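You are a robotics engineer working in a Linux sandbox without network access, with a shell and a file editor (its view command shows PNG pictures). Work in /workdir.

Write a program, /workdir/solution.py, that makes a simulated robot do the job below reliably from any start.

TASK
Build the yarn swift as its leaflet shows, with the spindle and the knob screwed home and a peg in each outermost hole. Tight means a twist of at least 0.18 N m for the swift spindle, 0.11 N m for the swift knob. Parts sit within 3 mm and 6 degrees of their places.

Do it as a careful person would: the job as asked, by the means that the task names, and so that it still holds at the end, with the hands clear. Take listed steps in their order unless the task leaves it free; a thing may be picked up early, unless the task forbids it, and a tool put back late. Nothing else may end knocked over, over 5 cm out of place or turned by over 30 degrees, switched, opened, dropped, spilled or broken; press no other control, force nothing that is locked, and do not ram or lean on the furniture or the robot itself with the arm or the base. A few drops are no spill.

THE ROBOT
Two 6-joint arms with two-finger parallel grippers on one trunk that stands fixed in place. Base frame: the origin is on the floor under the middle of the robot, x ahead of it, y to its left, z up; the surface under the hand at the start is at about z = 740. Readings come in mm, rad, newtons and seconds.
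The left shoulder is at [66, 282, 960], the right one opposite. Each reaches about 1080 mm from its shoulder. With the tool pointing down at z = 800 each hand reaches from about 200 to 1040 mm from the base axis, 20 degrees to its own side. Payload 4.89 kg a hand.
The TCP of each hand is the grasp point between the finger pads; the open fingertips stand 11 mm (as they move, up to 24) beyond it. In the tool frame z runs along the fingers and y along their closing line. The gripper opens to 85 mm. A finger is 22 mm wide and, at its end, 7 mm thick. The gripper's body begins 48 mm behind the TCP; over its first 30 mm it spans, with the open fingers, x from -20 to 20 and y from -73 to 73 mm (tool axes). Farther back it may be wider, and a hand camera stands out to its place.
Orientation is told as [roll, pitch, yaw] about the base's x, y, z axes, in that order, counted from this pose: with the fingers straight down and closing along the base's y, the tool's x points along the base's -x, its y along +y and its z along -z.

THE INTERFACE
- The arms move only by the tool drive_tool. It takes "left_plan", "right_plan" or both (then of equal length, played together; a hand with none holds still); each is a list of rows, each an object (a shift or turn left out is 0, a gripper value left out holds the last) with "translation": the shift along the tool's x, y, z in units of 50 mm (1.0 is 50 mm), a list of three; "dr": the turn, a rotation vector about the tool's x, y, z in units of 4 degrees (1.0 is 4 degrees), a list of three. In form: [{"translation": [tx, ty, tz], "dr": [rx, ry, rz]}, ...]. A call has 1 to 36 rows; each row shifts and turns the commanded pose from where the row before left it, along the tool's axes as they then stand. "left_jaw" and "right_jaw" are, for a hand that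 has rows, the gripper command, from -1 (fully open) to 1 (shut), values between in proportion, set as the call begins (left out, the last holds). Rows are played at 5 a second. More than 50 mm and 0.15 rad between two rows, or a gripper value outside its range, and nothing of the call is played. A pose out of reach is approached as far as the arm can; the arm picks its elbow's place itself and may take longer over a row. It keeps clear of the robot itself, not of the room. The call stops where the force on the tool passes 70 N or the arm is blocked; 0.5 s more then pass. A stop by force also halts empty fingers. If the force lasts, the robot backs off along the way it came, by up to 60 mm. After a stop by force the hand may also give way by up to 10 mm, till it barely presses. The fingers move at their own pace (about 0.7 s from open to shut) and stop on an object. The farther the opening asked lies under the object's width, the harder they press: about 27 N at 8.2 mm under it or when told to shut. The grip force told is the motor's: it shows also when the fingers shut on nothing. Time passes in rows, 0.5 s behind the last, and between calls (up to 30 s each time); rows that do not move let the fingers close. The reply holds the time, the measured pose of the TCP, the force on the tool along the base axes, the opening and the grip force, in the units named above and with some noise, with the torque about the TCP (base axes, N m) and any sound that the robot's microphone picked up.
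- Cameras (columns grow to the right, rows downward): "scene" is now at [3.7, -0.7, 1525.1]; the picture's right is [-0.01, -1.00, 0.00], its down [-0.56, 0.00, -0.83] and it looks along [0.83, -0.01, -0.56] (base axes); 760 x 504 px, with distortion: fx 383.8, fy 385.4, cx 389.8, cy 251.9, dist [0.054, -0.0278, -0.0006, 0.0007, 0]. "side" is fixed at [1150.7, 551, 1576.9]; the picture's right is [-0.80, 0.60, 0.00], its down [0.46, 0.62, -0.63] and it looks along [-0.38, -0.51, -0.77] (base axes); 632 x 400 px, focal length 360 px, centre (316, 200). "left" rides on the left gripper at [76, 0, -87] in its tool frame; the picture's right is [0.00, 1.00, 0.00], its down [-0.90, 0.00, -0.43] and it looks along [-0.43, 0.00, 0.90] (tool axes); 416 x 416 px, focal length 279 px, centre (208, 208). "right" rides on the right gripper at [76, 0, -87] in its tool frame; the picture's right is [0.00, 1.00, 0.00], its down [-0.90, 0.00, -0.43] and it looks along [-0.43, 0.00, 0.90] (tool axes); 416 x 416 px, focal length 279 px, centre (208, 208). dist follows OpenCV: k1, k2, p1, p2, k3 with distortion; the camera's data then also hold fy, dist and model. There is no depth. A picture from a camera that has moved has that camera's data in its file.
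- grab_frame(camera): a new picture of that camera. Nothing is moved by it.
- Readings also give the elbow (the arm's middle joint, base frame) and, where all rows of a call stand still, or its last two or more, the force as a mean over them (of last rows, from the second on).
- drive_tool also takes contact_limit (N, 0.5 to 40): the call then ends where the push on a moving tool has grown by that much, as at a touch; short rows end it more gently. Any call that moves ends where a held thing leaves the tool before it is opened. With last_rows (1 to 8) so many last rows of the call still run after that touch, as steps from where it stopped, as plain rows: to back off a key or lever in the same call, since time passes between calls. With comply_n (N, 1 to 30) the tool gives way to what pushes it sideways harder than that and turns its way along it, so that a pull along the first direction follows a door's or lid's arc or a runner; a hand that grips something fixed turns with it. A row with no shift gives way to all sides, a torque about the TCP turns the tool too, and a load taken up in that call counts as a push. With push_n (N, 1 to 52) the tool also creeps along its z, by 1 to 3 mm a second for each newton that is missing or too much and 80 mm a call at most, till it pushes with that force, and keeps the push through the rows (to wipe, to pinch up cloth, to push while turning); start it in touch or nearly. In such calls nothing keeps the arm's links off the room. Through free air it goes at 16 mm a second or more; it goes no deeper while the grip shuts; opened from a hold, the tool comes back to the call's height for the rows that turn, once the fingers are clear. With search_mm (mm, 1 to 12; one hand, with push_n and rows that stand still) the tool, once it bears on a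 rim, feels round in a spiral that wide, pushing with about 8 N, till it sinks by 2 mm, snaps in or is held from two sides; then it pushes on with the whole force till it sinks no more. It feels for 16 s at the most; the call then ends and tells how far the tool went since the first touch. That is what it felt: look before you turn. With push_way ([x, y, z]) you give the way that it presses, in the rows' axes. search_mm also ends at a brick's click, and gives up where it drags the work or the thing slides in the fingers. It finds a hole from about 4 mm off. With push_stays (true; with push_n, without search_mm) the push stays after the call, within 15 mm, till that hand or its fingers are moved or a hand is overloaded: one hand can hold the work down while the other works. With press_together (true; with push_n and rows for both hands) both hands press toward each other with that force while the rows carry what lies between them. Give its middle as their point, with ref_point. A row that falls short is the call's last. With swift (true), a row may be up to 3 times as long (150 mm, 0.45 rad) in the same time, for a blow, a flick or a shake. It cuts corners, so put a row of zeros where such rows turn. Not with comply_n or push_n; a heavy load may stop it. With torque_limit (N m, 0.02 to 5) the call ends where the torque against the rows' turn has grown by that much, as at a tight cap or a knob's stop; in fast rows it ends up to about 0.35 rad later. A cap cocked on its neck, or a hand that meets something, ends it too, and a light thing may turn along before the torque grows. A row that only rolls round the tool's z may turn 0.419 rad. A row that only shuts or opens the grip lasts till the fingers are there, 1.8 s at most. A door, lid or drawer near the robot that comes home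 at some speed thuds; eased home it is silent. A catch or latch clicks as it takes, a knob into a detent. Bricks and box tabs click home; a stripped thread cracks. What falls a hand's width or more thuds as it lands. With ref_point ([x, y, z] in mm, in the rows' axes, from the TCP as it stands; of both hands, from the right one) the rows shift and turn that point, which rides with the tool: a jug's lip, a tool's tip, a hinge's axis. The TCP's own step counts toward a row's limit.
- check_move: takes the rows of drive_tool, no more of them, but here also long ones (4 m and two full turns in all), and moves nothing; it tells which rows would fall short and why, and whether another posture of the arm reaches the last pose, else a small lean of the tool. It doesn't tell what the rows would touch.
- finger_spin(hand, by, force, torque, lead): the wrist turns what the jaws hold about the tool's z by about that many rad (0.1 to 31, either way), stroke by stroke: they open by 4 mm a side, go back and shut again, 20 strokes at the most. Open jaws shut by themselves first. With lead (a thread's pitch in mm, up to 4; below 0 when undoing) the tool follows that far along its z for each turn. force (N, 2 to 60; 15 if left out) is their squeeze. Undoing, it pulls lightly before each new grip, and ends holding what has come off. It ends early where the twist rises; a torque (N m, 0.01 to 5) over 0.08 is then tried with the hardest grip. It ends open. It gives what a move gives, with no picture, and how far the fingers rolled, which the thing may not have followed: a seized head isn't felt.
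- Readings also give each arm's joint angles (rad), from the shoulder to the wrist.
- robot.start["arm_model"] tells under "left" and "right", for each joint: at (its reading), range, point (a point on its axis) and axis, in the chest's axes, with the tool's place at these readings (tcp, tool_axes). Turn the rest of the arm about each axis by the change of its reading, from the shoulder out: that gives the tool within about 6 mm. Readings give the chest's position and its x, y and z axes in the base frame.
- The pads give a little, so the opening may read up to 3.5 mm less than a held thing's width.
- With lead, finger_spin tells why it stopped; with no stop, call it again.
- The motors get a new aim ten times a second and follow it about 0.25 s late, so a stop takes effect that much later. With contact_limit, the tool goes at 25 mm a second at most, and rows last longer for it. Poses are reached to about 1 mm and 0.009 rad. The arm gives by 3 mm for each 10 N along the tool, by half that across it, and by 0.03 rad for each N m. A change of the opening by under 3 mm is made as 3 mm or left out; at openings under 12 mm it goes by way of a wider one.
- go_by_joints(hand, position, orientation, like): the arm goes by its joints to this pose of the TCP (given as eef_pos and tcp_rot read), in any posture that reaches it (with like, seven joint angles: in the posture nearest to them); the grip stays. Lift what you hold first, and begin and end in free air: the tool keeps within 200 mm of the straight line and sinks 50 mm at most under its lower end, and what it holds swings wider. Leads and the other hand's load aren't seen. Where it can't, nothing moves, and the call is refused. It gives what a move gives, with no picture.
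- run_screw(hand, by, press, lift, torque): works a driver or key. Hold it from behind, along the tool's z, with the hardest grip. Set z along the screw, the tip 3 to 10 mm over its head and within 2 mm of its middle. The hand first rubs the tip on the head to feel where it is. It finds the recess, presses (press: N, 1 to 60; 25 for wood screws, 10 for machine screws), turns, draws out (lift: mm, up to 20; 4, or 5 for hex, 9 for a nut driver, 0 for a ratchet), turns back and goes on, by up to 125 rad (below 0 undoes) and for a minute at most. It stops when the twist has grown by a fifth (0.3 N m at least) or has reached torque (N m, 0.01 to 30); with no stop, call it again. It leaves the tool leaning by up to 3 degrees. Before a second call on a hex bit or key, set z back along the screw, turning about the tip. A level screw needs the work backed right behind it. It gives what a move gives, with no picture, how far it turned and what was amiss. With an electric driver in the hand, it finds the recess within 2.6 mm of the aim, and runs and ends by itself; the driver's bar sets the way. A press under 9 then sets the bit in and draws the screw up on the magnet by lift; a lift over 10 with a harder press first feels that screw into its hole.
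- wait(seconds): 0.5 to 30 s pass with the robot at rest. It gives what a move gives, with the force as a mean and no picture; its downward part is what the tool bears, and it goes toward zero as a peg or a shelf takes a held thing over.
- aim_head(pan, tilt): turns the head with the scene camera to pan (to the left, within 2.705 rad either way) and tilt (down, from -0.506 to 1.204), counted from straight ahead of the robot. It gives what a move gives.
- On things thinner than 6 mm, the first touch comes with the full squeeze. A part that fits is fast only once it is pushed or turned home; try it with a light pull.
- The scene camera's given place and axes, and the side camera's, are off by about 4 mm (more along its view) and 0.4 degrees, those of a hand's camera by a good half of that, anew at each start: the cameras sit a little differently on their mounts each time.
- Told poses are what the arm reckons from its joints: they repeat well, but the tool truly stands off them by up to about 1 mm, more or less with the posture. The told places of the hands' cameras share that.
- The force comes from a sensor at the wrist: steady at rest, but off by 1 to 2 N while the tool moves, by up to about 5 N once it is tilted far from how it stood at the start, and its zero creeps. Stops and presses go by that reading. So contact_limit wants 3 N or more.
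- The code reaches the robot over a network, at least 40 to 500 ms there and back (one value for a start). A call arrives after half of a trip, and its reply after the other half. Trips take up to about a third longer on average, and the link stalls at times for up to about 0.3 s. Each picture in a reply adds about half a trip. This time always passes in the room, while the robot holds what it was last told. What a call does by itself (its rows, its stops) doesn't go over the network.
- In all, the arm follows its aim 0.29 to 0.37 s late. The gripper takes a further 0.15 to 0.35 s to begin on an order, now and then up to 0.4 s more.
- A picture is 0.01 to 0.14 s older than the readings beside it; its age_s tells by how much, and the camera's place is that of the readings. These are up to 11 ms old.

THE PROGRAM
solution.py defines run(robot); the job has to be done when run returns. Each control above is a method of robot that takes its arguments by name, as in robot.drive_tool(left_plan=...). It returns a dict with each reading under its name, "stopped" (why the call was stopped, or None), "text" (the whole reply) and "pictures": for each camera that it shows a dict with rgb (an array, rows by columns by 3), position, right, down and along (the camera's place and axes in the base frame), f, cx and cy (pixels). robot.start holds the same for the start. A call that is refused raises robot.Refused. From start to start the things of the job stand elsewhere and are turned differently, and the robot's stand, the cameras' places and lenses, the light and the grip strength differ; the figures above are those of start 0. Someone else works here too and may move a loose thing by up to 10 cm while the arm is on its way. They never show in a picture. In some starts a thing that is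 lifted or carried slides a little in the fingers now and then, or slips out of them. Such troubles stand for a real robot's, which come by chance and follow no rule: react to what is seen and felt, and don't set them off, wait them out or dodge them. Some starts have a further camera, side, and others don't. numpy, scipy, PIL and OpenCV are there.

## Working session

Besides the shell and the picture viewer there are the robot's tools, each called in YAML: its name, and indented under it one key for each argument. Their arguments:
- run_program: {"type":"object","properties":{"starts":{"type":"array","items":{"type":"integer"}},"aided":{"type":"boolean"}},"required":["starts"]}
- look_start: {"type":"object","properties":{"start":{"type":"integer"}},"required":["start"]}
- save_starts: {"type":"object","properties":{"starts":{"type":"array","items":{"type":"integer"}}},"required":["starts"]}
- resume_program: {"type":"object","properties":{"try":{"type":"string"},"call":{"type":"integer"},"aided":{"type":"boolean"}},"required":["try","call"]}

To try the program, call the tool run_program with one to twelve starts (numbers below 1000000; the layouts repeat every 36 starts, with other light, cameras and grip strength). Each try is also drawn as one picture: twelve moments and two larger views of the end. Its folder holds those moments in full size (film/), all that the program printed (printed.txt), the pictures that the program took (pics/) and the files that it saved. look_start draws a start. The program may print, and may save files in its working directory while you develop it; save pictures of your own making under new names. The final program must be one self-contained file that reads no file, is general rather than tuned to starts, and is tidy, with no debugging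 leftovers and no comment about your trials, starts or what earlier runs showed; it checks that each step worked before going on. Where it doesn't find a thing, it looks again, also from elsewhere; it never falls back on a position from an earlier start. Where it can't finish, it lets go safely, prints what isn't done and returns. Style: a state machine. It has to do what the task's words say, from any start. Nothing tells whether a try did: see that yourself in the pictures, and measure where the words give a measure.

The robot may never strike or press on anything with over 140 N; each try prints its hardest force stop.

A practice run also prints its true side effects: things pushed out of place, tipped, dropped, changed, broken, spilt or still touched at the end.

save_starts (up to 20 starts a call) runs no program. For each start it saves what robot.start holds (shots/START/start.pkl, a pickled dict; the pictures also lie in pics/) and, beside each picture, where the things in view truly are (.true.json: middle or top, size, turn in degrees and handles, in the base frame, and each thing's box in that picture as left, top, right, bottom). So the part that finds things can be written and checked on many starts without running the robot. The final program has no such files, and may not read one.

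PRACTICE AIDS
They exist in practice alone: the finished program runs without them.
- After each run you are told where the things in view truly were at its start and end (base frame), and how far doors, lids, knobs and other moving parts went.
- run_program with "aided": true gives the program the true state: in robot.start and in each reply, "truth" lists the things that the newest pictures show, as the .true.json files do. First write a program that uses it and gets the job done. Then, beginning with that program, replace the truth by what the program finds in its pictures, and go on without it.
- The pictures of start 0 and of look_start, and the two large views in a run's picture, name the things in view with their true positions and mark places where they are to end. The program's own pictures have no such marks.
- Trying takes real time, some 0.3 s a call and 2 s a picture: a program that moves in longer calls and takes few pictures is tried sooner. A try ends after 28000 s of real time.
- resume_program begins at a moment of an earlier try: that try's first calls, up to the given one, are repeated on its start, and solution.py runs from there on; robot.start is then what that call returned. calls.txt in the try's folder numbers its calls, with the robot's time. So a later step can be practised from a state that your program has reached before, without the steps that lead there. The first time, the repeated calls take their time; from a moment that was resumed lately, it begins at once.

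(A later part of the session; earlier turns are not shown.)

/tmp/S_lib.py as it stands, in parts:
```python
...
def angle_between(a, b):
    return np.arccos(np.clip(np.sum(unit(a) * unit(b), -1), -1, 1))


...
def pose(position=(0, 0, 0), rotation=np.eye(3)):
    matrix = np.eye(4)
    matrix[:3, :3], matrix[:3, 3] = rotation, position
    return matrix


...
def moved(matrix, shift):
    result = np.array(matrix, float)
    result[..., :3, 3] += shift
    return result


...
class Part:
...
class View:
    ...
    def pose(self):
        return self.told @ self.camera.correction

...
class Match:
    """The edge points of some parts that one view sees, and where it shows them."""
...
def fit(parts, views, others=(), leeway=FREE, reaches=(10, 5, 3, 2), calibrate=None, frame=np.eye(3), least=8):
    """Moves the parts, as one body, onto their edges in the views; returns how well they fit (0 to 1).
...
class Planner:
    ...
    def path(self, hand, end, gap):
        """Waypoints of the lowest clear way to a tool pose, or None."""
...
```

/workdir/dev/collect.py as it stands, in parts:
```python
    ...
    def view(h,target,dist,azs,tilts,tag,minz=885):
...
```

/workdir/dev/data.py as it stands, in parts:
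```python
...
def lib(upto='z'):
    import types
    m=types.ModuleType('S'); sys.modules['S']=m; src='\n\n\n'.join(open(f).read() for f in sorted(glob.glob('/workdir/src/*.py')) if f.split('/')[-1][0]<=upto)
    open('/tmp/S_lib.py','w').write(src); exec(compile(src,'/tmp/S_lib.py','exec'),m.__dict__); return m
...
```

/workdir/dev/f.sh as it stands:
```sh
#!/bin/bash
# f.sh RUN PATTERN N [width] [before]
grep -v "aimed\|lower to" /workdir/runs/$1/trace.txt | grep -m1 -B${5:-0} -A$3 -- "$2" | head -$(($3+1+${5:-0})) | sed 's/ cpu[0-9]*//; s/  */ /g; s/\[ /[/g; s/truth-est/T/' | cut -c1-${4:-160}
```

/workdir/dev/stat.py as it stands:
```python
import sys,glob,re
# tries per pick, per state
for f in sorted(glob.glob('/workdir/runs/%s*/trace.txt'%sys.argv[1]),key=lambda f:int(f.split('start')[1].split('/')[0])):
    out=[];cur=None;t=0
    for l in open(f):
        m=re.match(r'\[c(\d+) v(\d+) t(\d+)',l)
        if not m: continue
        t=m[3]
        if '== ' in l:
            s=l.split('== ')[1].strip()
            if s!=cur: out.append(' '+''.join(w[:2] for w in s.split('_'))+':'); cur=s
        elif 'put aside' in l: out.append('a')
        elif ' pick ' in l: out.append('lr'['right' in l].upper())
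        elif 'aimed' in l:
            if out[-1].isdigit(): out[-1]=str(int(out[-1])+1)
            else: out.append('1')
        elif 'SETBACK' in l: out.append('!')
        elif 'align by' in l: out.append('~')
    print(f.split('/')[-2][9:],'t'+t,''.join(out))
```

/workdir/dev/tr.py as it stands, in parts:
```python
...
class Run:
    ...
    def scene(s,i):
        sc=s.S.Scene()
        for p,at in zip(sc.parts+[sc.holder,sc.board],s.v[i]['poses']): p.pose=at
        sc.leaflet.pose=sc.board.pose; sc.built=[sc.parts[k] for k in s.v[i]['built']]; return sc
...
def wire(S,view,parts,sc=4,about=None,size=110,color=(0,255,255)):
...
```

run_program:
  starts: [40,54,56,58,60,61,62,64,66,67,68,69]
  aided: true

```text
start 40: the program ran to its end; ended at 1121 s after 419 calls; force stops 0; side effects: none; picture: runs/026_start40/film.png
truly, at the start (base frame, mm): swift foot middle [811.0, 170.0, 758.0], turned -109.0 degrees; cross foot middle [798.0, -191.0, 758.0], turned 1.0 degrees; nylon washer middle [682.0, 55.0, 753.0], turned -48.0 degrees; nylon washer middle [949.0, 188.0, 753.0], turned 172.0 degrees; swift arm middle [790.0, 319.0, 757.0], turned 1.0 degrees; swift arm middle [789.0, 394.0, 757.0], turned 1.0 degrees; yarn peg middle [749.0, -272.0, 806.0], turned -89.0 degrees; yarn peg middle [799.0, -271.0, 806.0], turned -89.0 degrees; yarn peg middle [849.0, -270.0, 806.0], turned -89.0 degrees; yarn peg middle [899.0, -270.0, 806.0], turned -89.0 degrees; swift spindle middle [635.0, -234.0, 764.0], turned -7.0 degrees; swift knob middle [655.0, 145.0, 760.0], turned -10.0 degrees; peg holder middle [799.0, -271.0, 760.0], turned -89.0 degrees; yarn swift project board middle [794.0, 64.0, 744.0], turned -89.0 degrees
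truly, at the end (base frame, mm): swift foot middle [767.0, 11.0, 758.0], turned -74.0 degrees; cross foot middle [767.0, 11.0, 758.0], turned 16.0 degrees; nylon washer middle [767.0, 11.0, 801.0], turned -45.0 degrees; nylon washer middle [767.0, 11.0, 825.0], turned 159.0 degrees; swift arm middle [767.0, 11.0, 813.0], turned -75.0 degrees; swift arm middle [767.0, 11.0, 813.0], turned 15.0 degrees; yarn peg middle [617.0, -30.0, 856.0], turned -67.0 degrees; yarn peg middle [917.0, 52.0, 856.0], turned -62.0 degrees; yarn peg middle [726.0, 160.0, 856.0], turned -62.0 degrees; yarn peg middle [807.0, -139.0, 856.0], turned -83.0 degrees; swift spindle middle [767.0, 11.0, 796.0], turned -35.0 degrees; swift knob middle [767.0, 11.0, 841.0], turned -13.0 degrees; peg holder middle [799.0, -271.0, 760.0], turned -89.0 degrees
Setback while trying to put on the upper arm: the arm does not sit right
The yarn swift is built.

start 54: the program ran to its end; ended at 1182 s after 442 calls; force stops 0; side effects: none; picture: runs/026_start54/film.png
truly, at the start (base frame, mm): swift foot middle [803.0, -116.0, 758.0], turned -53.0 degrees; cross foot middle [844.0, -267.0, 758.0], turned 1.0 degrees; nylon washer middle [736.0, 96.0, 753.0], turned -163.0 degrees; nylon washer middle [969.0, -64.0, 753.0], turned 15.0 degrees; swift arm middle [839.0, 243.0, 757.0], turned 1.0 degrees; swift arm middle [839.0, 318.0, 757.0], turned 1.0 degrees; yarn peg middle [795.0, -348.0, 806.0], turned -89.0 degrees; yarn peg middle [845.0, -347.0, 806.0], turned -89.0 degrees; yarn peg middle [895.0, -347.0, 806.0], turned -89.0 degrees; yarn peg middle [945.0, -346.0, 806.0], turned -89.0 degrees; swift spindle middle [648.0, -398.0, 755.0], turned 54.0 degrees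; swift knob middle [680.0, -167.0, 760.0], turned -175.0 degrees; peg holder middle [845.0, -347.0, 760.0], turned -89.0 degrees
truly, at the end (base frame, mm): swift foot middle [804.0, -84.0, 758.0], turned -29.0 degrees; cross foot middle [804.0, -84.0, 758.0], turned 61.0 degrees; nylon washer middle [804.0, -84.0, 825.0], turned -173.0 degrees; nylon washer middle [805.0, -84.0, 801.0], turned 12.0 degrees; swift arm middle [804.0, -84.0, 813.0], turned -30.0 degrees; swift arm middle [804.0, -84.0, 813.0], turned 60.0 degrees; yarn peg middle [670.0, -7.0, 856.0], turned -63.0 degrees; yarn peg middle [726.0, -218.0, 856.0], turned -85.0 degrees; yarn peg middle [882.0, 50.0, 856.0], turned -61.0 degrees; yarn peg middle [938.0, -162.0, 856.0], turned -77.0 degrees; swift spindle middle [804.0, -84.0, 796.0], turned 33.0 degrees; swift knob middle [804.0, -84.0, 841.0], turned -177.0 degrees
Setback while trying to put on the lower arm: the fingers did not get the arm right
The yarn swift is built.

start 56: the program ran to its end; ended at 1257 s after 413 calls; force stops 0; side effects: none; picture: runs/026_start56/film.png
truly, at the start (base frame, mm): swift foot middle [809.0, 93.0, 758.0], turned 95.0 degrees; cross foot middle [837.0, -144.0, 758.0], turned 1.0 degrees; nylon washer middle [656.0, 101.0, 753.0], turned 30.0 degrees; nylon washer middle [907.0, 230.0, 753.0], turned -112.0 degrees; swift arm middle [824.0, 366.0, 757.0], turned 1.0 degrees; swift arm middle [822.0, 441.0, 757.0], turned 1.0 degrees; yarn peg middle [789.0, -225.0, 806.0], turned -89.0 degrees; yarn peg middle [839.0, -224.0, 806.0], turned -89.0 degrees; yarn peg middle [889.0, -222.0, 806.0], turned -89.0 degrees; yarn peg middle [939.0, -221.0, 806.0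], turned -89.0 degrees; swift spindle middle [881.0, -69.0, 764.0], turned -67.0 degrees; swift knob middle [760.0, 264.0, 760.0], turned 34.0 degrees; peg holder middle [839.0, -224.0, 760.0], turned -89.0 degrees
truly, at the end (base frame, mm): swift foot middle [782.0, 141.0, 758.0], turned 62.0 degrees; cross foot middle [782.0, 141.0, 758.0], turned -29.0 degrees; nylon washer middle [782.0, 141.0, 825.0], turned 29.0 degrees; nylon washer middle [782.0, 141.0, 801.0], turned -119.0 degrees; swift arm middle [782.0, 141.0, 813.0], turned 61.0 degrees; swift arm middle [782.0, 141.0, 813.0], turned -29.0 degrees; yarn peg middle [856.0, 277.0, 856.0], turned -51.0 degrees; yarn peg middle [707.0, 5.0, 856.0], turned -73.0 degrees; yarn peg middle [646.0, 216.0, 856.0], turned -58.0 degrees; yarn peg middle [917.0, 65.0, 856.0], turned -68.0 degrees; swift spindle middle [782.0, 141.0, 796.0], turned 25.0 degrees; swift knob middle [782.0, 141.0, 841.0], turned 35.0 degrees
The yarn swift is built.

start 58: the program ran to its end; ended at 1106 s after 407 calls; force stops 0; side effects: none; picture: runs/026_start58/film.png
truly, at the start (base frame, mm): swift foot middle [818.0, 232.0, 758.0], turned -6.0 degrees; cross foot middle [799.0, -69.0, 758.0], turned 1.0 degrees; nylon washer middle [716.0, 326.0, 753.0], turned -17.0 degrees; nylon washer middle [877.0, 117.0, 753.0], turned 135.0 degrees; swift arm middle [789.0, 441.0, 757.0], turned 1.0 degrees; swift arm middle [787.0, 516.0, 757.0], turned 1.0 degrees; yarn peg middle [750.0, -150.0, 806.0], turned -89.0 degrees; yarn peg middle [800.0, -149.0, 806.0], turned -89.0 degrees; yarn peg middle [850.0, -148.0, 806.0], turned -89.0 degrees; yarn peg middle [900.0, -147.0, 806.0],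 turned -89.0 degrees; swift spindle middle [779.0, 14.0, 764.0], turned -149.0 degrees; swift knob middle [624.0, -107.0, 760.0], turned 163.0 degrees; yarn swift project board middle [794.0, 186.0, 744.0], turned -89.0 degrees; peg holder middle [800.0, -149.0, 760.0], turned -89.0 degrees
truly, at the end (base frame, mm): swift foot middle [726.0, 173.0, 758.0], turned -45.0 degrees; cross foot middle [726.0, 173.0, 758.0], turned 46.0 degrees; nylon washer middle [726.0, 173.0, 825.0], turned -28.0 degrees; nylon washer middle [726.0, 173.0, 801.0], turned 134.0 degrees; swift arm middle [726.0, 173.0, 813.0], turned -45.0 degrees; swift arm middle [726.0, 173.0, 813.0], turned 45.0 degrees; yarn peg middle [836.0, 283.0, 856.0], turned -65.0 degrees; yarn peg middle [616.0, 281.0, 856.0], turned -51.0 degrees; yarn peg middle [617.0, 63.0, 856.0], turned -74.0 degrees; yarn peg middle [837.0, 64.0, 856.0], turned -68.0 degrees; swift spindle middle [726.0, 173.0, 796.0], turned -92.0 degrees; swift knob middle [726.0, 173.0, 841.0], turned -169.0 degrees
The yarn swift is built.

start 60: the program ran to its end; ended at 1131 s after 557 calls; force stops 0; side effects: none; picture: runs/026_start60/film.png
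truly, at the start (base frame, mm): swift foot middle [826.0, 100.0, 758.0], turned -41.0 degrees; cross foot middle [782.0, -87.0, 758.0], turned -1.0 degrees; nylon washer middle [659.0, 165.0, 753.0], turned -63.0 degrees; nylon washer middle [860.0, 250.0, 753.0], turned -139.0 degrees; swift arm middle [788.0, 423.0, 757.0], turned -1.0 degrees; swift arm middle [788.0, 498.0, 757.0], turned -1.0 degrees; yarn peg middle [731.0, -166.0, 806.0], turned -91.0 degrees; yarn peg middle [781.0, -167.0, 806.0], turned -91.0 degrees; yarn peg middle [831.0, -167.0, 806.0], turned -91.0 degrees; yarn peg middle [881.0, -168.0, 806.0], turned -91.0 degrees; swift spindle middle [917.0, -219.0, 754.0], turned -18.0 degrees; swift knob middle [678.0, 62.0, 760.0], turned 19.0 degrees; yarn swift project board middle [785.0, 168.0, 744.0], turned -91.0 degrees; peg holder middle [781.0, -167.0, 760.0], turned -91.0 degrees
truly, at the end (base frame, mm): swift foot middle [814.0, 100.0, 758.0], turned -46.0 degrees; cross foot middle [814.0, 100.0, 758.0], turned 45.0 degrees; nylon washer middle [659.0, 165.0, 753.0], turned -63.0 degrees; nylon washer middle [860.0, 250.0, 753.0], turned -139.0 degrees; swift arm middle [788.0, 423.0, 757.0], turned -1.0 degrees; swift arm middle [789.0, 498.0, 757.0], turned -1.0 degrees; yarn peg middle [731.0, -166.0, 806.0], turned -91.0 degrees; yarn peg middle [781.0, -167.0, 806.0], turned -91.0 degrees; yarn peg middle [831.0, -167.0, 806.0], turned -91.0 degrees; yarn peg middle [881.0, -168.0, 806.0], turned -91.0 degrees; swift spindle middle [814.0, 100.0, 796.0], turned 66.0 degrees; swift knob middle [679.0, 62.0, 760.0], turned 19.0 degrees
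Setback while trying to screw the spindle home: the spindle does not stand straight
Setback while trying to screw the spindle home: the spindle does not stand straight
Setback while trying to screw the spindle home: the spindle is nowhere to be seen
Setback while trying to screw the spindle home: the spindle is nowhere to be seen
Setback while trying to screw the spindle home: the spindle is nowhere to be seen
Setback while trying to screw the spindle home: the spindle is nowhere to be seen
Setback while trying to screw the spindle home: the spindle is nowhere to be seen
Setback while trying to screw the spindle home: the spindle is nowhere to be seen
Not done: screw the spindle home; put on the lower washer; put on the lower arm; put on the upper arm; put on the upper washer; start the knob on the spindle; screw the knob home; stand a peg in each outermost hole; check the swift.

start 61: the program ran to its end; ended at 1439 s after 508 calls; force stops 0; side effects: none; picture: runs/026_start61/film.png
truly, at the start (base frame, mm): swift foot middle [705.0, -45.0, 758.0], turned -169.0 degrees; cross foot middle [795.0, -224.0, 758.0], turned 1.0 degrees; nylon washer middle [733.0, 418.0, 750.0], turned -66.0 degrees; nylon washer middle [925.0, -72.0, 753.0], turned -97.0 degrees; swift arm middle [785.0, 286.0, 757.0], turned 1.0 degrees; swift arm middle [783.0, 361.0, 757.0], turned 1.0 degrees; yarn peg middle [747.0, -305.0, 806.0], turned -89.0 degrees; yarn peg middle [797.0, -304.0, 806.0], turned -89.0 degrees; yarn peg middle [847.0, -303.0, 806.0], turned -89.0 degrees; yarn peg middle [897.0, -302.0, 806.0], turned -89.0 degrees; swift spindle middle [773.0, -153.0, 764.0], turned 158.0 degrees; swift knob middle [819.0, 55.0, 760.0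], turned -163.0 degrees; yarn swift project board middle [790.0, 31.0, 744.0], turned -89.0 degrees; peg holder middle [797.0, -304.0, 760.0], turned -89.0 degrees
truly, at the end (base frame, mm): swift foot middle [722.0, 56.0, 758.0], turned -134.0 degrees; cross foot middle [722.0, 55.0, 758.0], turned -44.0 degrees; nylon washer middle [722.0, 56.0, 825.0], turned -110.0 degrees; nylon washer middle [723.0, 56.0, 801.0], turned -66.0 degrees; swift arm middle [723.0, 56.0, 813.0], turned 46.0 degrees; swift arm middle [723.0, 56.0, 813.0], turned -44.0 degrees; yarn peg middle [831.0, 167.0, 856.0], turned -59.0 degrees; yarn peg middle [615.0, -55.0, 856.0], turned -72.0 degrees; yarn peg middle [612.0, 164.0, 856.0], turned -137.0 degrees; yarn peg middle [834.0, -52.0, 856.0], turned -68.0 degrees; swift spindle middle [722.0, 56.0, 796.0], turned -90.0 degrees; swift knob middle [722.0, 56.0, 841.0], turned -169.0 degrees; peg holder middle [797.0, -304.0, 760.0], turned -89.0 degrees
Setback while trying to put on the lower washer: the washer slipped out of the fingers
Setback while trying to stand a peg in each outermost hole: the peg slipped out of the fingers
The yarn swift is built.

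start 62: the program ran to its end; ended at 1142 s after 439 calls; force stops 0; side effects: none; picture: runs/026_start62/film.png
truly, at the start (base frame, mm): swift foot middle [876.0, -44.0, 758.0], turned 151.0 degrees; cross foot middle [839.0, -268.0, 758.0], turned 1.0 degrees; nylon washer middle [693.0, 23.0, 753.0], turned 61.0 degrees; nylon washer middle [893.0, 97.0, 753.0], turned 45.0 degrees; swift arm middle [833.0, 241.0, 757.0], turned 1.0 degrees; swift arm middle [832.0, 316.0, 757.0], turned 1.0 degrees; yarn peg middle [790.0, -349.0, 806.0], turned -89.0 degrees; yarn peg middle [840.0, -348.0, 806.0], turned -89.0 degrees; yarn peg middle [890.0, -348.0, 806.0], turned -89.0 degrees; yarn peg middle [940.0, -347.0, 806.0], turned -89.0 degrees; swift spindle middle [689.0, -258.0, 764.0], turned -80.0 degrees; swift knob middle [749.0, 112.0, 760.0], turned -125.0 degrees; peg holder middle [840.0, -348.0, 760.0], turned -89.0 degrees; yarn swift project board middle [836.0, -14.0, 744.0], turned -89.0 degrees
truly, at the end (base frame, mm): swift foot middle [787.0, -85.0, 758.0], turned 166.0 degrees; cross foot middle [787.0, -85.0, 758.0], turned 76.0 degrees; nylon washer middle [787.0, -86.0, 825.0], turned 55.0 degrees; nylon washer middle [787.0, -86.0, 801.0], turned 28.0 degrees; swift arm middle [787.0, -85.0, 813.0], turned -15.0 degrees; swift arm middle [787.0, -85.0, 813.0], turned -106.0 degrees; yarn peg middle [638.0, -44.0, 856.0], turned -60.0 degrees; yarn peg middle [937.0, -126.0, 856.0], turned -76.0 degrees; yarn peg middle [828.0, 64.0, 856.0], turned -62.0 degrees; yarn peg middle [745.0, -234.0, 856.0], turned -77.0 degrees; swift spindle middle [787.0, -85.0, 796.0], turned -105.0 degrees; swift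 knob middle [787.0, -85.0, 841.0], turned -147.0 degrees; peg holder middle [840.0, -349.0, 760.0], turned -89.0 degrees
The yarn swift is built.

start 64: the program ran to its end; ended at 1337 s after 469 calls; force stops 0; side effects: none; picture: runs/026_start64/film.png
truly, at the start (base frame, mm): swift foot middle [819.0, -39.0, 758.0], turned 0.0 degrees; cross foot middle [845.0, -254.0, 758.0], turned -1.0 degrees; nylon washer middle [825.0, 133.0, 753.0], turned 96.0 degrees; nylon washer middle [943.0, 150.0, 753.0], turned -136.0 degrees; swift arm middle [851.0, 256.0, 757.0], turned -1.0 degrees; swift arm middle [852.0, 331.0, 757.0], turned -1.0 degrees; yarn peg middle [794.0, -333.0, 806.0], turned -91.0 degrees; yarn peg middle [844.0, -333.0, 806.0], turned -91.0 degrees; yarn peg middle [894.0, -334.0, 806.0], turned -91.0 degrees; yarn peg middle [944.0, -335.0, 806.0], turned -91.0 degrees; swift spindle middle [696.0, -97.0, 764.0], turned 43.0 degrees; swift knob middle [778.0, 44.0, 760.0], turned -147.0 degrees; peg holder middle [844.0, -333.0, 760.0], turned -91.0 degrees; yarn swift project board middle [848.0, 1.0, 744.0], turned -91.0 degrees
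truly, at the end (base frame, mm): swift foot middle [809.0, -48.0, 758.0], turned -31.0 degrees; cross foot middle [809.0, -48.0, 758.0], turned 59.0 degrees; nylon washer middle [809.0, -49.0, 801.0], turned 78.0 degrees; nylon washer middle [809.0, -48.0, 825.0], turned -153.0 degrees; swift arm middle [809.0, -48.0, 813.0], turned -32.0 degrees; swift arm middle [809.0, -48.0, 813.0], turned 58.0 degrees; yarn peg middle [940.0, -131.0, 856.0], turned -84.0 degrees; yarn peg middle [678.0, 36.0, 856.0], turned -61.0 degrees; yarn peg middle [892.0, 83.0, 856.0], turned -66.0 degrees; yarn peg middle [726.0, -179.0, 856.0], turned -85.0 degrees; swift spindle middle [809.0, -48.0, 796.0], turned 63.0 degrees; swift knob middle [809.0, -48.0, 841.0], turned -158.0 degrees
Setback while trying to lay down the swift foot: the fingers met something on their way to the swift foot
The yarn swift is built.

start 66: the program ran to its end; ended at 1345 s after 438 calls; force stops 0; side effects: none; picture: runs/026_start66/film.png
truly, at the start (base frame, mm): swift foot middle [824.0, 56.0, 758.0], turned 48.0 degrees; cross foot middle [801.0, -228.0, 758.0], turned 1.0 degrees; nylon washer middle [679.0, 112.0, 753.0], turned 157.0 degrees; nylon washer middle [850.0, 222.0, 753.0], turned 82.0 degrees; swift arm middle [793.0, 282.0, 757.0], turned 1.0 degrees; swift arm middle [792.0, 357.0, 757.0], turned 1.0 degrees; yarn peg middle [753.0, -309.0, 806.0], turned -89.0 degrees; yarn peg middle [803.0, -308.0, 806.0], turned -89.0 degrees; yarn peg middle [853.0, -307.0, 806.0], turned -89.0 degrees; yarn peg middle [903.0, -306.0, 806.0], turned -89.0 degrees; swift spindle middle [936.0, -396.0, 755.0], turned 82.0 degrees; swift knob middle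 [714.0, -162.0, 760.0], turned -131.0 degrees; peg holder middle [803.0, -308.0, 760.0], turned -89.0 degrees; yarn swift project board middle [797.0, 27.0, 744.0], turned -89.0 degrees
truly, at the end (base frame, mm): swift foot middle [728.0, -32.0, 758.0], turned 45.0 degrees; cross foot middle [728.0, -32.0, 758.0], turned -44.0 degrees; nylon washer middle [728.0, -32.0, 801.0], turned 139.0 degrees; nylon washer middle [728.0, -32.0, 825.0], turned 59.0 degrees; swift arm middle [728.0, -32.0, 813.0], turned 45.0 degrees; swift arm middle [728.0, -32.0, 813.0], turned -45.0 degrees; yarn peg middle [837.0, 78.0, 856.0], turned -65.0 degrees; yarn peg middle [617.0, 77.0, 856.0], turned -61.0 degrees; yarn peg middle [619.0, -142.0, 856.0], turned -70.0 degrees; yarn peg middle [838.0, -141.0, 856.0], turned -73.0 degrees; swift spindle middle [728.0, -32.0, 796.0], turned -82.0 degrees; swift knob middle [728.0, -32.0, 841.0], turned -125.0 degrees; peg holder middle [803.0, -308.0, 760.0], turned -89.0 degrees
Setback while trying to put on the upper arm: the arm does not sit right
The yarn swift is built.

start 67: the program ran to its end; ended at 1222 s after 461 calls; force stops 0; side effects: none; picture: runs/026_start67/film.png
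truly, at the start (base frame, mm): swift foot middle [811.0, 127.0, 758.0], turned -41.0 degrees; cross foot middle [799.0, -85.0, 758.0], turned 1.0 degrees; nylon washer middle [777.0, 367.0, 753.0], turned -101.0 degrees; nylon washer middle [957.0, 258.0, 753.0], turned 132.0 degrees; swift arm middle [792.0, 425.0, 757.0], turned 1.0 degrees; swift arm middle [791.0, 500.0, 757.0], turned 1.0 degrees; yarn peg middle [750.0, -165.0, 806.0], turned -89.0 degrees; yarn peg middle [800.0, -165.0, 806.0], turned -89.0 degrees; yarn peg middle [850.0, -164.0, 806.0], turned -89.0 degrees; yarn peg middle [900.0, -163.0, 806.0], turned -89.0 degrees; swift spindle middle [607.0, -9.0, 755.0], turned -49.0 degrees; swift knob middle [655.0, 131.0, 760.0], turned -39.0 degrees; peg holder middle [800.0, -165.0, 760.0], turned -89.0 degrees; yarn swift project board middle [796.0, 170.0, 744.0], turned -89.0 degrees
truly, at the end (base frame, mm): swift foot middle [757.0, 114.0, 758.0], turned -60.0 degrees; cross foot middle [757.0, 114.0, 758.0], turned 31.0 degrees; nylon washer middle [757.0, 114.0, 825.0], turned -124.0 degrees; nylon washer middle [757.0, 114.0, 801.0], turned 123.0 degrees; swift arm middle [757.0, 115.0, 813.0], turned -60.0 degrees; swift arm middle [757.0, 115.0, 813.0], turned 30.0 degrees; yarn peg middle [892.0, 192.0, 856.0], turned -60.0 degrees; yarn peg middle [681.0, 249.0, 856.0], turned -65.0 degrees; yarn peg middle [834.0, -20.0, 856.0], turned -80.0 degrees; yarn peg middle [623.0, 38.0, 856.0], turned -75.0 degrees; swift spindle middle [757.0, 114.0, 796.0], turned -29.0 degrees; swift knob middle [757.0, 114.0, 841.0], turned -39.0 degrees
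The yarn swift is built.

start 68: the program ran to its end; ended at 1152 s after 454 calls; force stops 0; side effects: none; picture: runs/026_start68/film.png
truly, at the start (base frame, mm): swift foot middle [821.0, 101.0, 758.0], turned 76.0 degrees; cross foot middle [789.0, -178.0, 758.0], turned 0.0 degrees; nylon washer middle [604.0, 2.0, 751.0], turned 51.0 degrees; nylon washer middle [910.0, 166.0, 753.0], turned -173.0 degrees; swift arm middle [792.0, 332.0, 757.0], turned 0.0 degrees; swift arm middle [793.0, 407.0, 757.0], turned 0.0 degrees; yarn peg middle [738.0, -258.0, 806.0], turned -90.0 degrees; yarn peg middle [788.0, -258.0, 806.0], turned -90.0 degrees; yarn peg middle [838.0, -259.0, 806.0], turned -90.0 degrees; yarn peg middle [888.0, -259.0, 806.0], turned -90.0 degrees; swift spindle middle [691.0, -92.0, 763.0], turned -7.0 degrees; swift knob middle [622.0, 140.0, 760.0], turned -164.0 degrees; peg holder middle [788.0, -258.0, 760.0], turned -90.0 degrees; yarn swift project board middle [791.0, 77.0, 744.0], turned -90.0 degrees
truly, at the end (base frame, mm): swift foot middle [765.0, 157.0, 758.0], turned 45.0 degrees; cross foot middle [765.0, 157.0, 758.0], turned -45.0 degrees; nylon washer middle [766.0, 157.0, 801.0], turned 83.0 degrees; nylon washer middle [765.0, 158.0, 825.0], turned -176.0 degrees; swift arm middle [765.0, 157.0, 813.0], turned 45.0 degrees; swift arm middle [765.0, 157.0, 813.0], turned -46.0 degrees; yarn peg middle [875.0, 267.0, 856.0], turned -58.0 degrees; yarn peg middle [656.0, 47.0, 856.0], turned -57.0 degrees; yarn peg middle [657.0, 268.0, 856.0], turned -59.0 degrees; yarn peg middle [874.0, 46.0, 856.0], turned -70.0 degrees; swift spindle middle [765.0, 157.0, 796.0], turned -33.0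 degrees; swift knob middle [765.0, 157.0, 841.0], turned -156.0 degrees; peg holder middle [789.0, -258.0, 760.0], turned -90.0 degrees
Setback while trying to lay the cross foot into it: the cross foot is not where it was
The yarn swift is built.

start 69: the program ran to its end; ended at 1099 s after 415 calls; force stops 0; side effects: none; picture: runs/026_start69/film.png
truly, at the start (base frame, mm): swift foot middle [777.0, 174.0, 758.0], turned -5.0 degrees; cross foot middle [785.0, -185.0, 758.0], turned 0.0 degrees; nylon washer middle [814.0, 267.0, 753.0], turned 18.0 degrees; nylon washer middle [959.0, -58.0, 753.0], turned 59.0 degrees; swift arm middle [785.0, 325.0, 757.0], turned 0.0 degrees; swift arm middle [785.0, 400.0, 757.0], turned 0.0 degrees; yarn peg middle [735.0, -265.0, 806.0], turned -90.0 degrees; yarn peg middle [785.0, -265.0, 806.0], turned -90.0 degrees; yarn peg middle [835.0, -265.0, 806.0], turned -90.0 degrees; yarn peg middle [885.0, -265.0, 806.0], turned -90.0 degrees; swift spindle middle [634.0, 1.0, 764.0], turned 159.0 degrees; swift knob middle [756.0, 106.0, 760.0], turned -115.0 degrees; peg holder middle [785.0, -265.0, 760.0], turned -90.0 degrees; yarn swift project board middle [785.0, 70.0, 744.0], turned -90.0 degrees
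truly, at the end (base frame, mm): swift foot middle [766.0, -9.0, 758.0], turned -45.0 degrees; cross foot middle [767.0, -9.0, 758.0], turned 45.0 degrees; nylon washer middle [766.0, -9.0, 825.0], turned 3.0 degrees; nylon washer middle [767.0, -8.0, 801.0], turned 59.0 degrees; swift arm middle [766.0, -9.0, 813.0], turned -45.0 degrees; swift arm middle [766.0, -9.0, 813.0], turned 46.0 degrees; yarn peg middle [656.0, 100.0, 856.0], turned -58.0 degrees; yarn peg middle [877.0, -118.0, 856.0], turned -75.0 degrees; yarn peg middle [658.0, -120.0, 856.0], turned -79.0 degrees; yarn peg middle [874.0, 102.0, 856.0], turned -59.0 degrees; swift spindle middle [766.0, -9.0, 796.0], turned 159.0 degrees; swift knob middle [766.0, -9.0, 841.0], turned -107.0 degrees; peg holder middle [785.0, -265.0, 760.0], turned -90.0 degrees
The yarn swift is built.
```

```bash
cd /workdir; python dev/stat.py 026; dev/f.sh 026_start60 "== SPINDLE" 50 170 | tail -42; grep -c "^ok" /tmp/cover_103.txt; grep -v "^ok" /tmp/cover_103.txt | cut -c1-330
```

```text
40 t1121  SU: CHSI: FO:L1 CRFO:R1 SP:R1 TISP: LOWA:L1 LOAR:L1 UPAR:L1! UPWA:L1 KN:L1 TIKN: PE:R1R1R1R1 IN:
54 t1182  SU: CHSI: FO:R1 CRFO:R1 SP:R1 TISP: LOWA:R1 LOAR:L!L1 UPAR:L1 UPWA:R1 KN:R1 TIKN: PE:~R1R1R1R1 IN:
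56 t1257  SU: CHSI: FO:L1 CRFO:R1 SP:R1 TISP: LOWA:L1 LOAR:L1 UPAR:L1 UPWA:L1 KN:L1 TIKN: PE:L2R1R1R1 IN:
58 t1105  SU: CHSI: FO:L1 CRFO:R1 SP:L1 TISP: LOWA:L1 LOAR:L1 UPAR:L1 UPWA:L1 KN:L1 TIKN: PE:R1R1R1L1 IN:
60 t1131  SU: CHSI: FO:L1 CRFO:L1 SP:aR1R1 TISP:!!
61 t1438  SU: CHSI: FO:aL1R1 CRFO:R1 SP:L1 TISP: LOWA:R!R1 LOAR:L1 UPAR:L1 UPWA:L1 KN:L1 TIKN: PE:R1R1R!aR1R1R1 IN:
62 t1142  SU: CHSI: FO:aL1R1 CRFO:R1 SP:R1 TISP: LOWA:L1 LOAR:L1 UPAR:L1 UPWA:R1 KN:R1 TIKN: PE:~R1R1R1R1 IN:
64 t1337  SU: CHSI: FO:R!aL1R1 CRFO:R1 SP:L1 TISP: LOWA:L1 LOAR:L1 UPAR:L1 UPWA:L1 KN:R1 TIKN: PE:~R1R1R1R1 IN:
66 t1345  SU: CHSI: FO:L1 CRFO:R1 SP:R1 TISP: LOWA:R1 LOAR:L1 UPAR:L1! UPWA:L1 KN:R1 TIKN: PE:R1R1~R1R1 IN:
67 t1222  SU: CHSI: FO:aL1L1 CRFO:R5 SP:R1 TISP: LOWA:L1 LOAR:L1 UPAR:L1 UPWA:L1 KN:L1 TIKN: PE:R1R1R1L1 IN:
68 t1152  SU: CHSI: FO:L1 CRFO:R!R1 SP:R1 TISP: LOWA:L1 LOAR:L1 UPAR:L1 UPWA:L1 KN:L1 TIKN: PE:L2R1R1R1 IN:
69 t1099  SU: CHSI: FO:aL1L1 CRFO:R1 SP:R1 TISP: LOWA:R1 LOAR:L1 UPAR:L1 UPWA:L1 KN:L1 TIKN: PE:R1R1R1R1 IN:
[c129 v42 t278] grip change [0.2 0.4 0.2] [-0.1 0.1 0.1] score 0.80 | T [0.7 0.3 1.1] tilt0 yaw-86.0
[c129 v42 t278] swift 0.85 [812.3 98.3 757.9] tilt0.0 yaw134.7 | T [0.7 0.7 0.1] tilt0 yaw-46.0
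[c133 v42 t285] came down True -1.5
[c139 v44 t296] swift 0.87 [812.9 99.2 758.1] tilt0.0 yaw134.5 | T [0.1 -0.2 -0.1] tilt180 yaw44.0
[c139 v44 t296] height_in_seat spindle -1.8 | T [1.7 0.7 -0.4] tilt0 yaw-86.0
[c139 v44 t296] == TIGHTEN_SPINDLE
[c144 v44 t310] pressing right [732.2 19.6 790.9] tilt134.2 yaw-135.3 off [-0.4 -0.6 -1.3]
[c146 v45 t314] swift 0.72 [814.5 98.8 758. ] tilt0.0 yaw134.5 | T [-0.5 0.2 0. ] tilt0 yaw-46.0
[c149 v45 t386] spin {'hand': 'left', 'by': 28, 'lead': 1.0, 'torque': 0.27} -> None 18.326 z 798.5
[c150 v45 t452] spin {'hand': 'left', 'by': 20, 'lead': 1.0, 'torque': 0.27} -> None 15.708 z 797.5
[c151 v45 t477] spin {'hand': 'left', 'by': 14, 'lead': 1.0, 'torque': 0.27} -> the twist at the wrist rose to the torque asked for 0.646 z 798.1
[c161 v48 t498] swift 0.67 [815. 98.4 758. ] tilt0.0 yaw134.0 | T [-1. 0.6 -0. ] tilt0 yaw-46.0
[c161 v48 t498] height_in_seat spindle None | T [-1. 0.6 -4.7] tilt0 yaw76.0
[c161 v48 t498] SETBACK the spindle does not stand straight
[c183 v56 t529] swift 0.74 [814.3 98.7 758. ] tilt0.0 yaw133.6 | T [-0.3 0.3 0. ] tilt0 yaw-46.0
[c183 v56 t529] survey arm [789. 423. 757.] t0; arm [790. 498. 757.] t180; peg [731. -166. 807.] t0; peg [782. -166. 807.] t0; peg [832. -167. 807.] t0; peg [882. -167. 8
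[c187 v58 t538] swift 0.69 [813.4 99.4 758.1] tilt0.0 yaw134.0 | T [0.6 -0.4 -0.1] tilt0 yaw-46.0
[c187 v58 t538] height_in_seat spindle -7.3 | T [0.6 -0.4 -6.6] tilt0 yaw76.0
[c187 v58 t538] == TIGHTEN_SPINDLE
[c192 v58 t554] pressing right [727.8 16.9 785.7] tilt127.7 yaw134.4 off [-0.6 -0.5 -2.1]
[c194 v59 t558] swift 0.67 [815. 98.9 758.1] tilt0.0 yaw134.0 | T [-1. 0.1 -0.1] tilt0 yaw-46.0
[c197 v59 t575] spin {'hand': 'left', 'by': 28, 'lead': 1.0, 'torque': 0.27} -> the twist at the wrist rose to the torque asked for 0.0 z 797.0
[c207 v62 t598] swift 0.70 [814.8 98.9 758. ] tilt0.0 yaw134.4 | T [-0.8 1.1 0. ] tilt0 yaw-46.0
[c207 v62 t598] height_in_seat spindle None | T [-0.8 1.1 0.8] tilt0 yaw66.0
[c207 v62 t598] SETBACK the spindle does not stand straight
[c227 v70 t627] swift 0.75 [814. 99.4 758.2] tilt0.0 yaw134.1 | T [0. 0.6 -0.2] tilt0 yaw-46.0
[c227 v70 t627] survey arm [789. 423. 757.] t0; arm [789. 498. 757.] t180; peg [731. -166. 807.] t0; peg [781. -166. 807.] t0; peg [831. -167. 807.] t0; peg [882. -166. 8
[c232 v72 t639] swift 0.68 [815. 99.3 758.1] tilt0.0 yaw134.7 | T [-1. 0.7 -0.1] tilt0 yaw-46.0
[c232 v72 t639] height_in_seat spindle None | T [-1. 0.7 -6.6] tilt0 yaw66.0
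[c249 v80 t660] swift 0.76 [814.1 99.5 758.1] tilt0.0 yaw134.0 | T [-0.1 0.5 -0.1] tilt0 yaw-46.0
[c267 v88 t689] swift 0.73 [814.1 99.2 758. ] tilt0.0 yaw133.9 | T [-0.1 0.8 -0. ] tilt0 yaw-46.0
[c286 v96 t718] swift 0.77 [813.9 99.3 758.3] tilt0.0 yaw134.1 | T [0.1 0.7 -0.3] tilt0 yaw-46.0
[c304 v104 t742] swift 0.76 [814. 99.4 758. ] tilt0.0 yaw134.0 | T [-0. 0.6 0. ] tilt0 yaw-46.0
[c322 v112 t770] swift 0.73 [814.1 99.1 758. ] tilt0.0 yaw133.9 | T [-0.1 0.9 -0. ] tilt0 yaw-46.0
[c340 v120 t798] swift 0.77 [814. 99.2 758.3] tilt0.0 yaw134.1 | T [-0. 0.8 -0.3] tilt0 yaw-46.0
[c358 v128 t824] swift 0.76 [814. 99.5 758. ] tilt0.0 yaw134.0 | T [0. 0.5 -0. ] tilt0 yaw-46.0
[c376 v136 t851] swift 0.73 [814. 99.3 758. ] tilt0.0 yaw134.0 | T [-0. 0.7 -0. ] tilt0 yaw-46.0
[c394 v144 t879] swift 0.77 [814.1 99.4 758.2] tilt0.0 yaw134.1 | T [-0.1 0.6 -0.2] tilt0 yaw-46.0
[c412 v152 t903] swift 0.76 [813.9 99.4 758.1] tilt0.0 yaw134.0 | T [0.1 0.6 -0.1] tilt0 yaw-46.0
[c430 v160 t932] swift 0.74 [814.1 99.4 758. ] tilt0.0 yaw133.9 | T [-0.1 0.6 -0. ] tilt0 yaw-46.0
[c448 v168 t960] swift 0.76 [814. 99.4 758.3] tilt0.0 yaw134.1 | T [-0. 0.6 -0.3] tilt0 yaw-46.0
[c466 v176 t986] swift 0.77 [814.1 99.5 758. ] tilt0.0 yaw134.0 | T [-0.1 0.5 -0. ] tilt0 yaw-46.0
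79
FAIL 173 1 PEGS slip peg [ 824. -290.  757.] t90 y0 | shove shove shove shove shove [no grip was found for the peg] shove shove shove shove shove [no grip was found for the peg] shove shove shove shove shove [no grip was found for the peg] 759s
```

```bash
cd /workdir/dev; export OMP_NUM_THREADS=1 OPENBLAS_NUM_THREADS=1; cat > /tmp/t4.py <<'E'
import sys; sys.path.insert(0,'/workdir/dev')
import data,tr,numpy as np,cv2
S=data.lib(); np.set_printoptions(precision=1,suppress=True)
r=tr.Run(S,'026_start60'); ims=[]
for grp in ((45,46,47),(59,60,61),(70,71)):
    sc=r.scene(grp[-1]+1); vs=[r.view(i,sc) for i in grp]; at=sc.foot.pose@S.pose(S.UP*38.5)
    for h in (0,3,6):
        t=S.Part('',S.SPINDLE,S.moved(at,S.UP*h)); s=S.fit([t],vs,[sc.foot,sc.cross_foot],(2,2,5,.04,.04,.04),(6,4,3,2))
        print(grp,h,'%.2f'%s,t.position-at[:3,3],'%.1f'%(S.angle_between(t.axis,S.UP)/S.DEG))
    t=S.Part('',S.SPINDLE,at)
    for v in vs:
        m=S.Match(v,[t],[sc.foot,sc.cross_foot],2); print('   n',m.size,'plain',m.plain.mean().round(2))
        im=tr.wire(S,v,[t],3,at[:3,3],130); ims.append(im)
cv2.imwrite('/workdir/view/m.png',np.vstack([np.hstack(ims[:4]),np.hstack(ims[4:])])[...,::-1])
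E
python /tmp/t4.py
```

```text
(45, 46, 47) 0 0.48 [ 0.3 -0.1 -1.4] 0.5
(45, 46, 47) 3 0.47 [ 0.3 -0.1 -1.4] 0.5
(45, 46, 47) 6 0.32 [0.5 0.3 6.2] 1.3
   n 47 plain 0.41
   n 46 plain 0.33
   n 46 plain 0.43
(59, 60, 61) 0 0.49 [ 0.4 -0.3 -1.3] 0.5
(59, 60, 61) 3 0.49 [ 0.4 -0.3 -1.2] 0.5
(59, 60, 61) 6 0.33 [0.6 0.2 6. ] 1.1
   n 48 plain 0.42
   n 47 plain 0.32
   n 48 plain 0.41
(70, 71) 0 0.48 [ 0.1 -0.5 -1.2] 0.8
(70, 71) 3 0.48 [ 0.1 -0.5 -1.1] 0.8
(70, 71) 6 0.48 [ 0.1 -0.5 -1.1] 0.8
   n 46 plain 0.34
   n 46 plain 0.43
```

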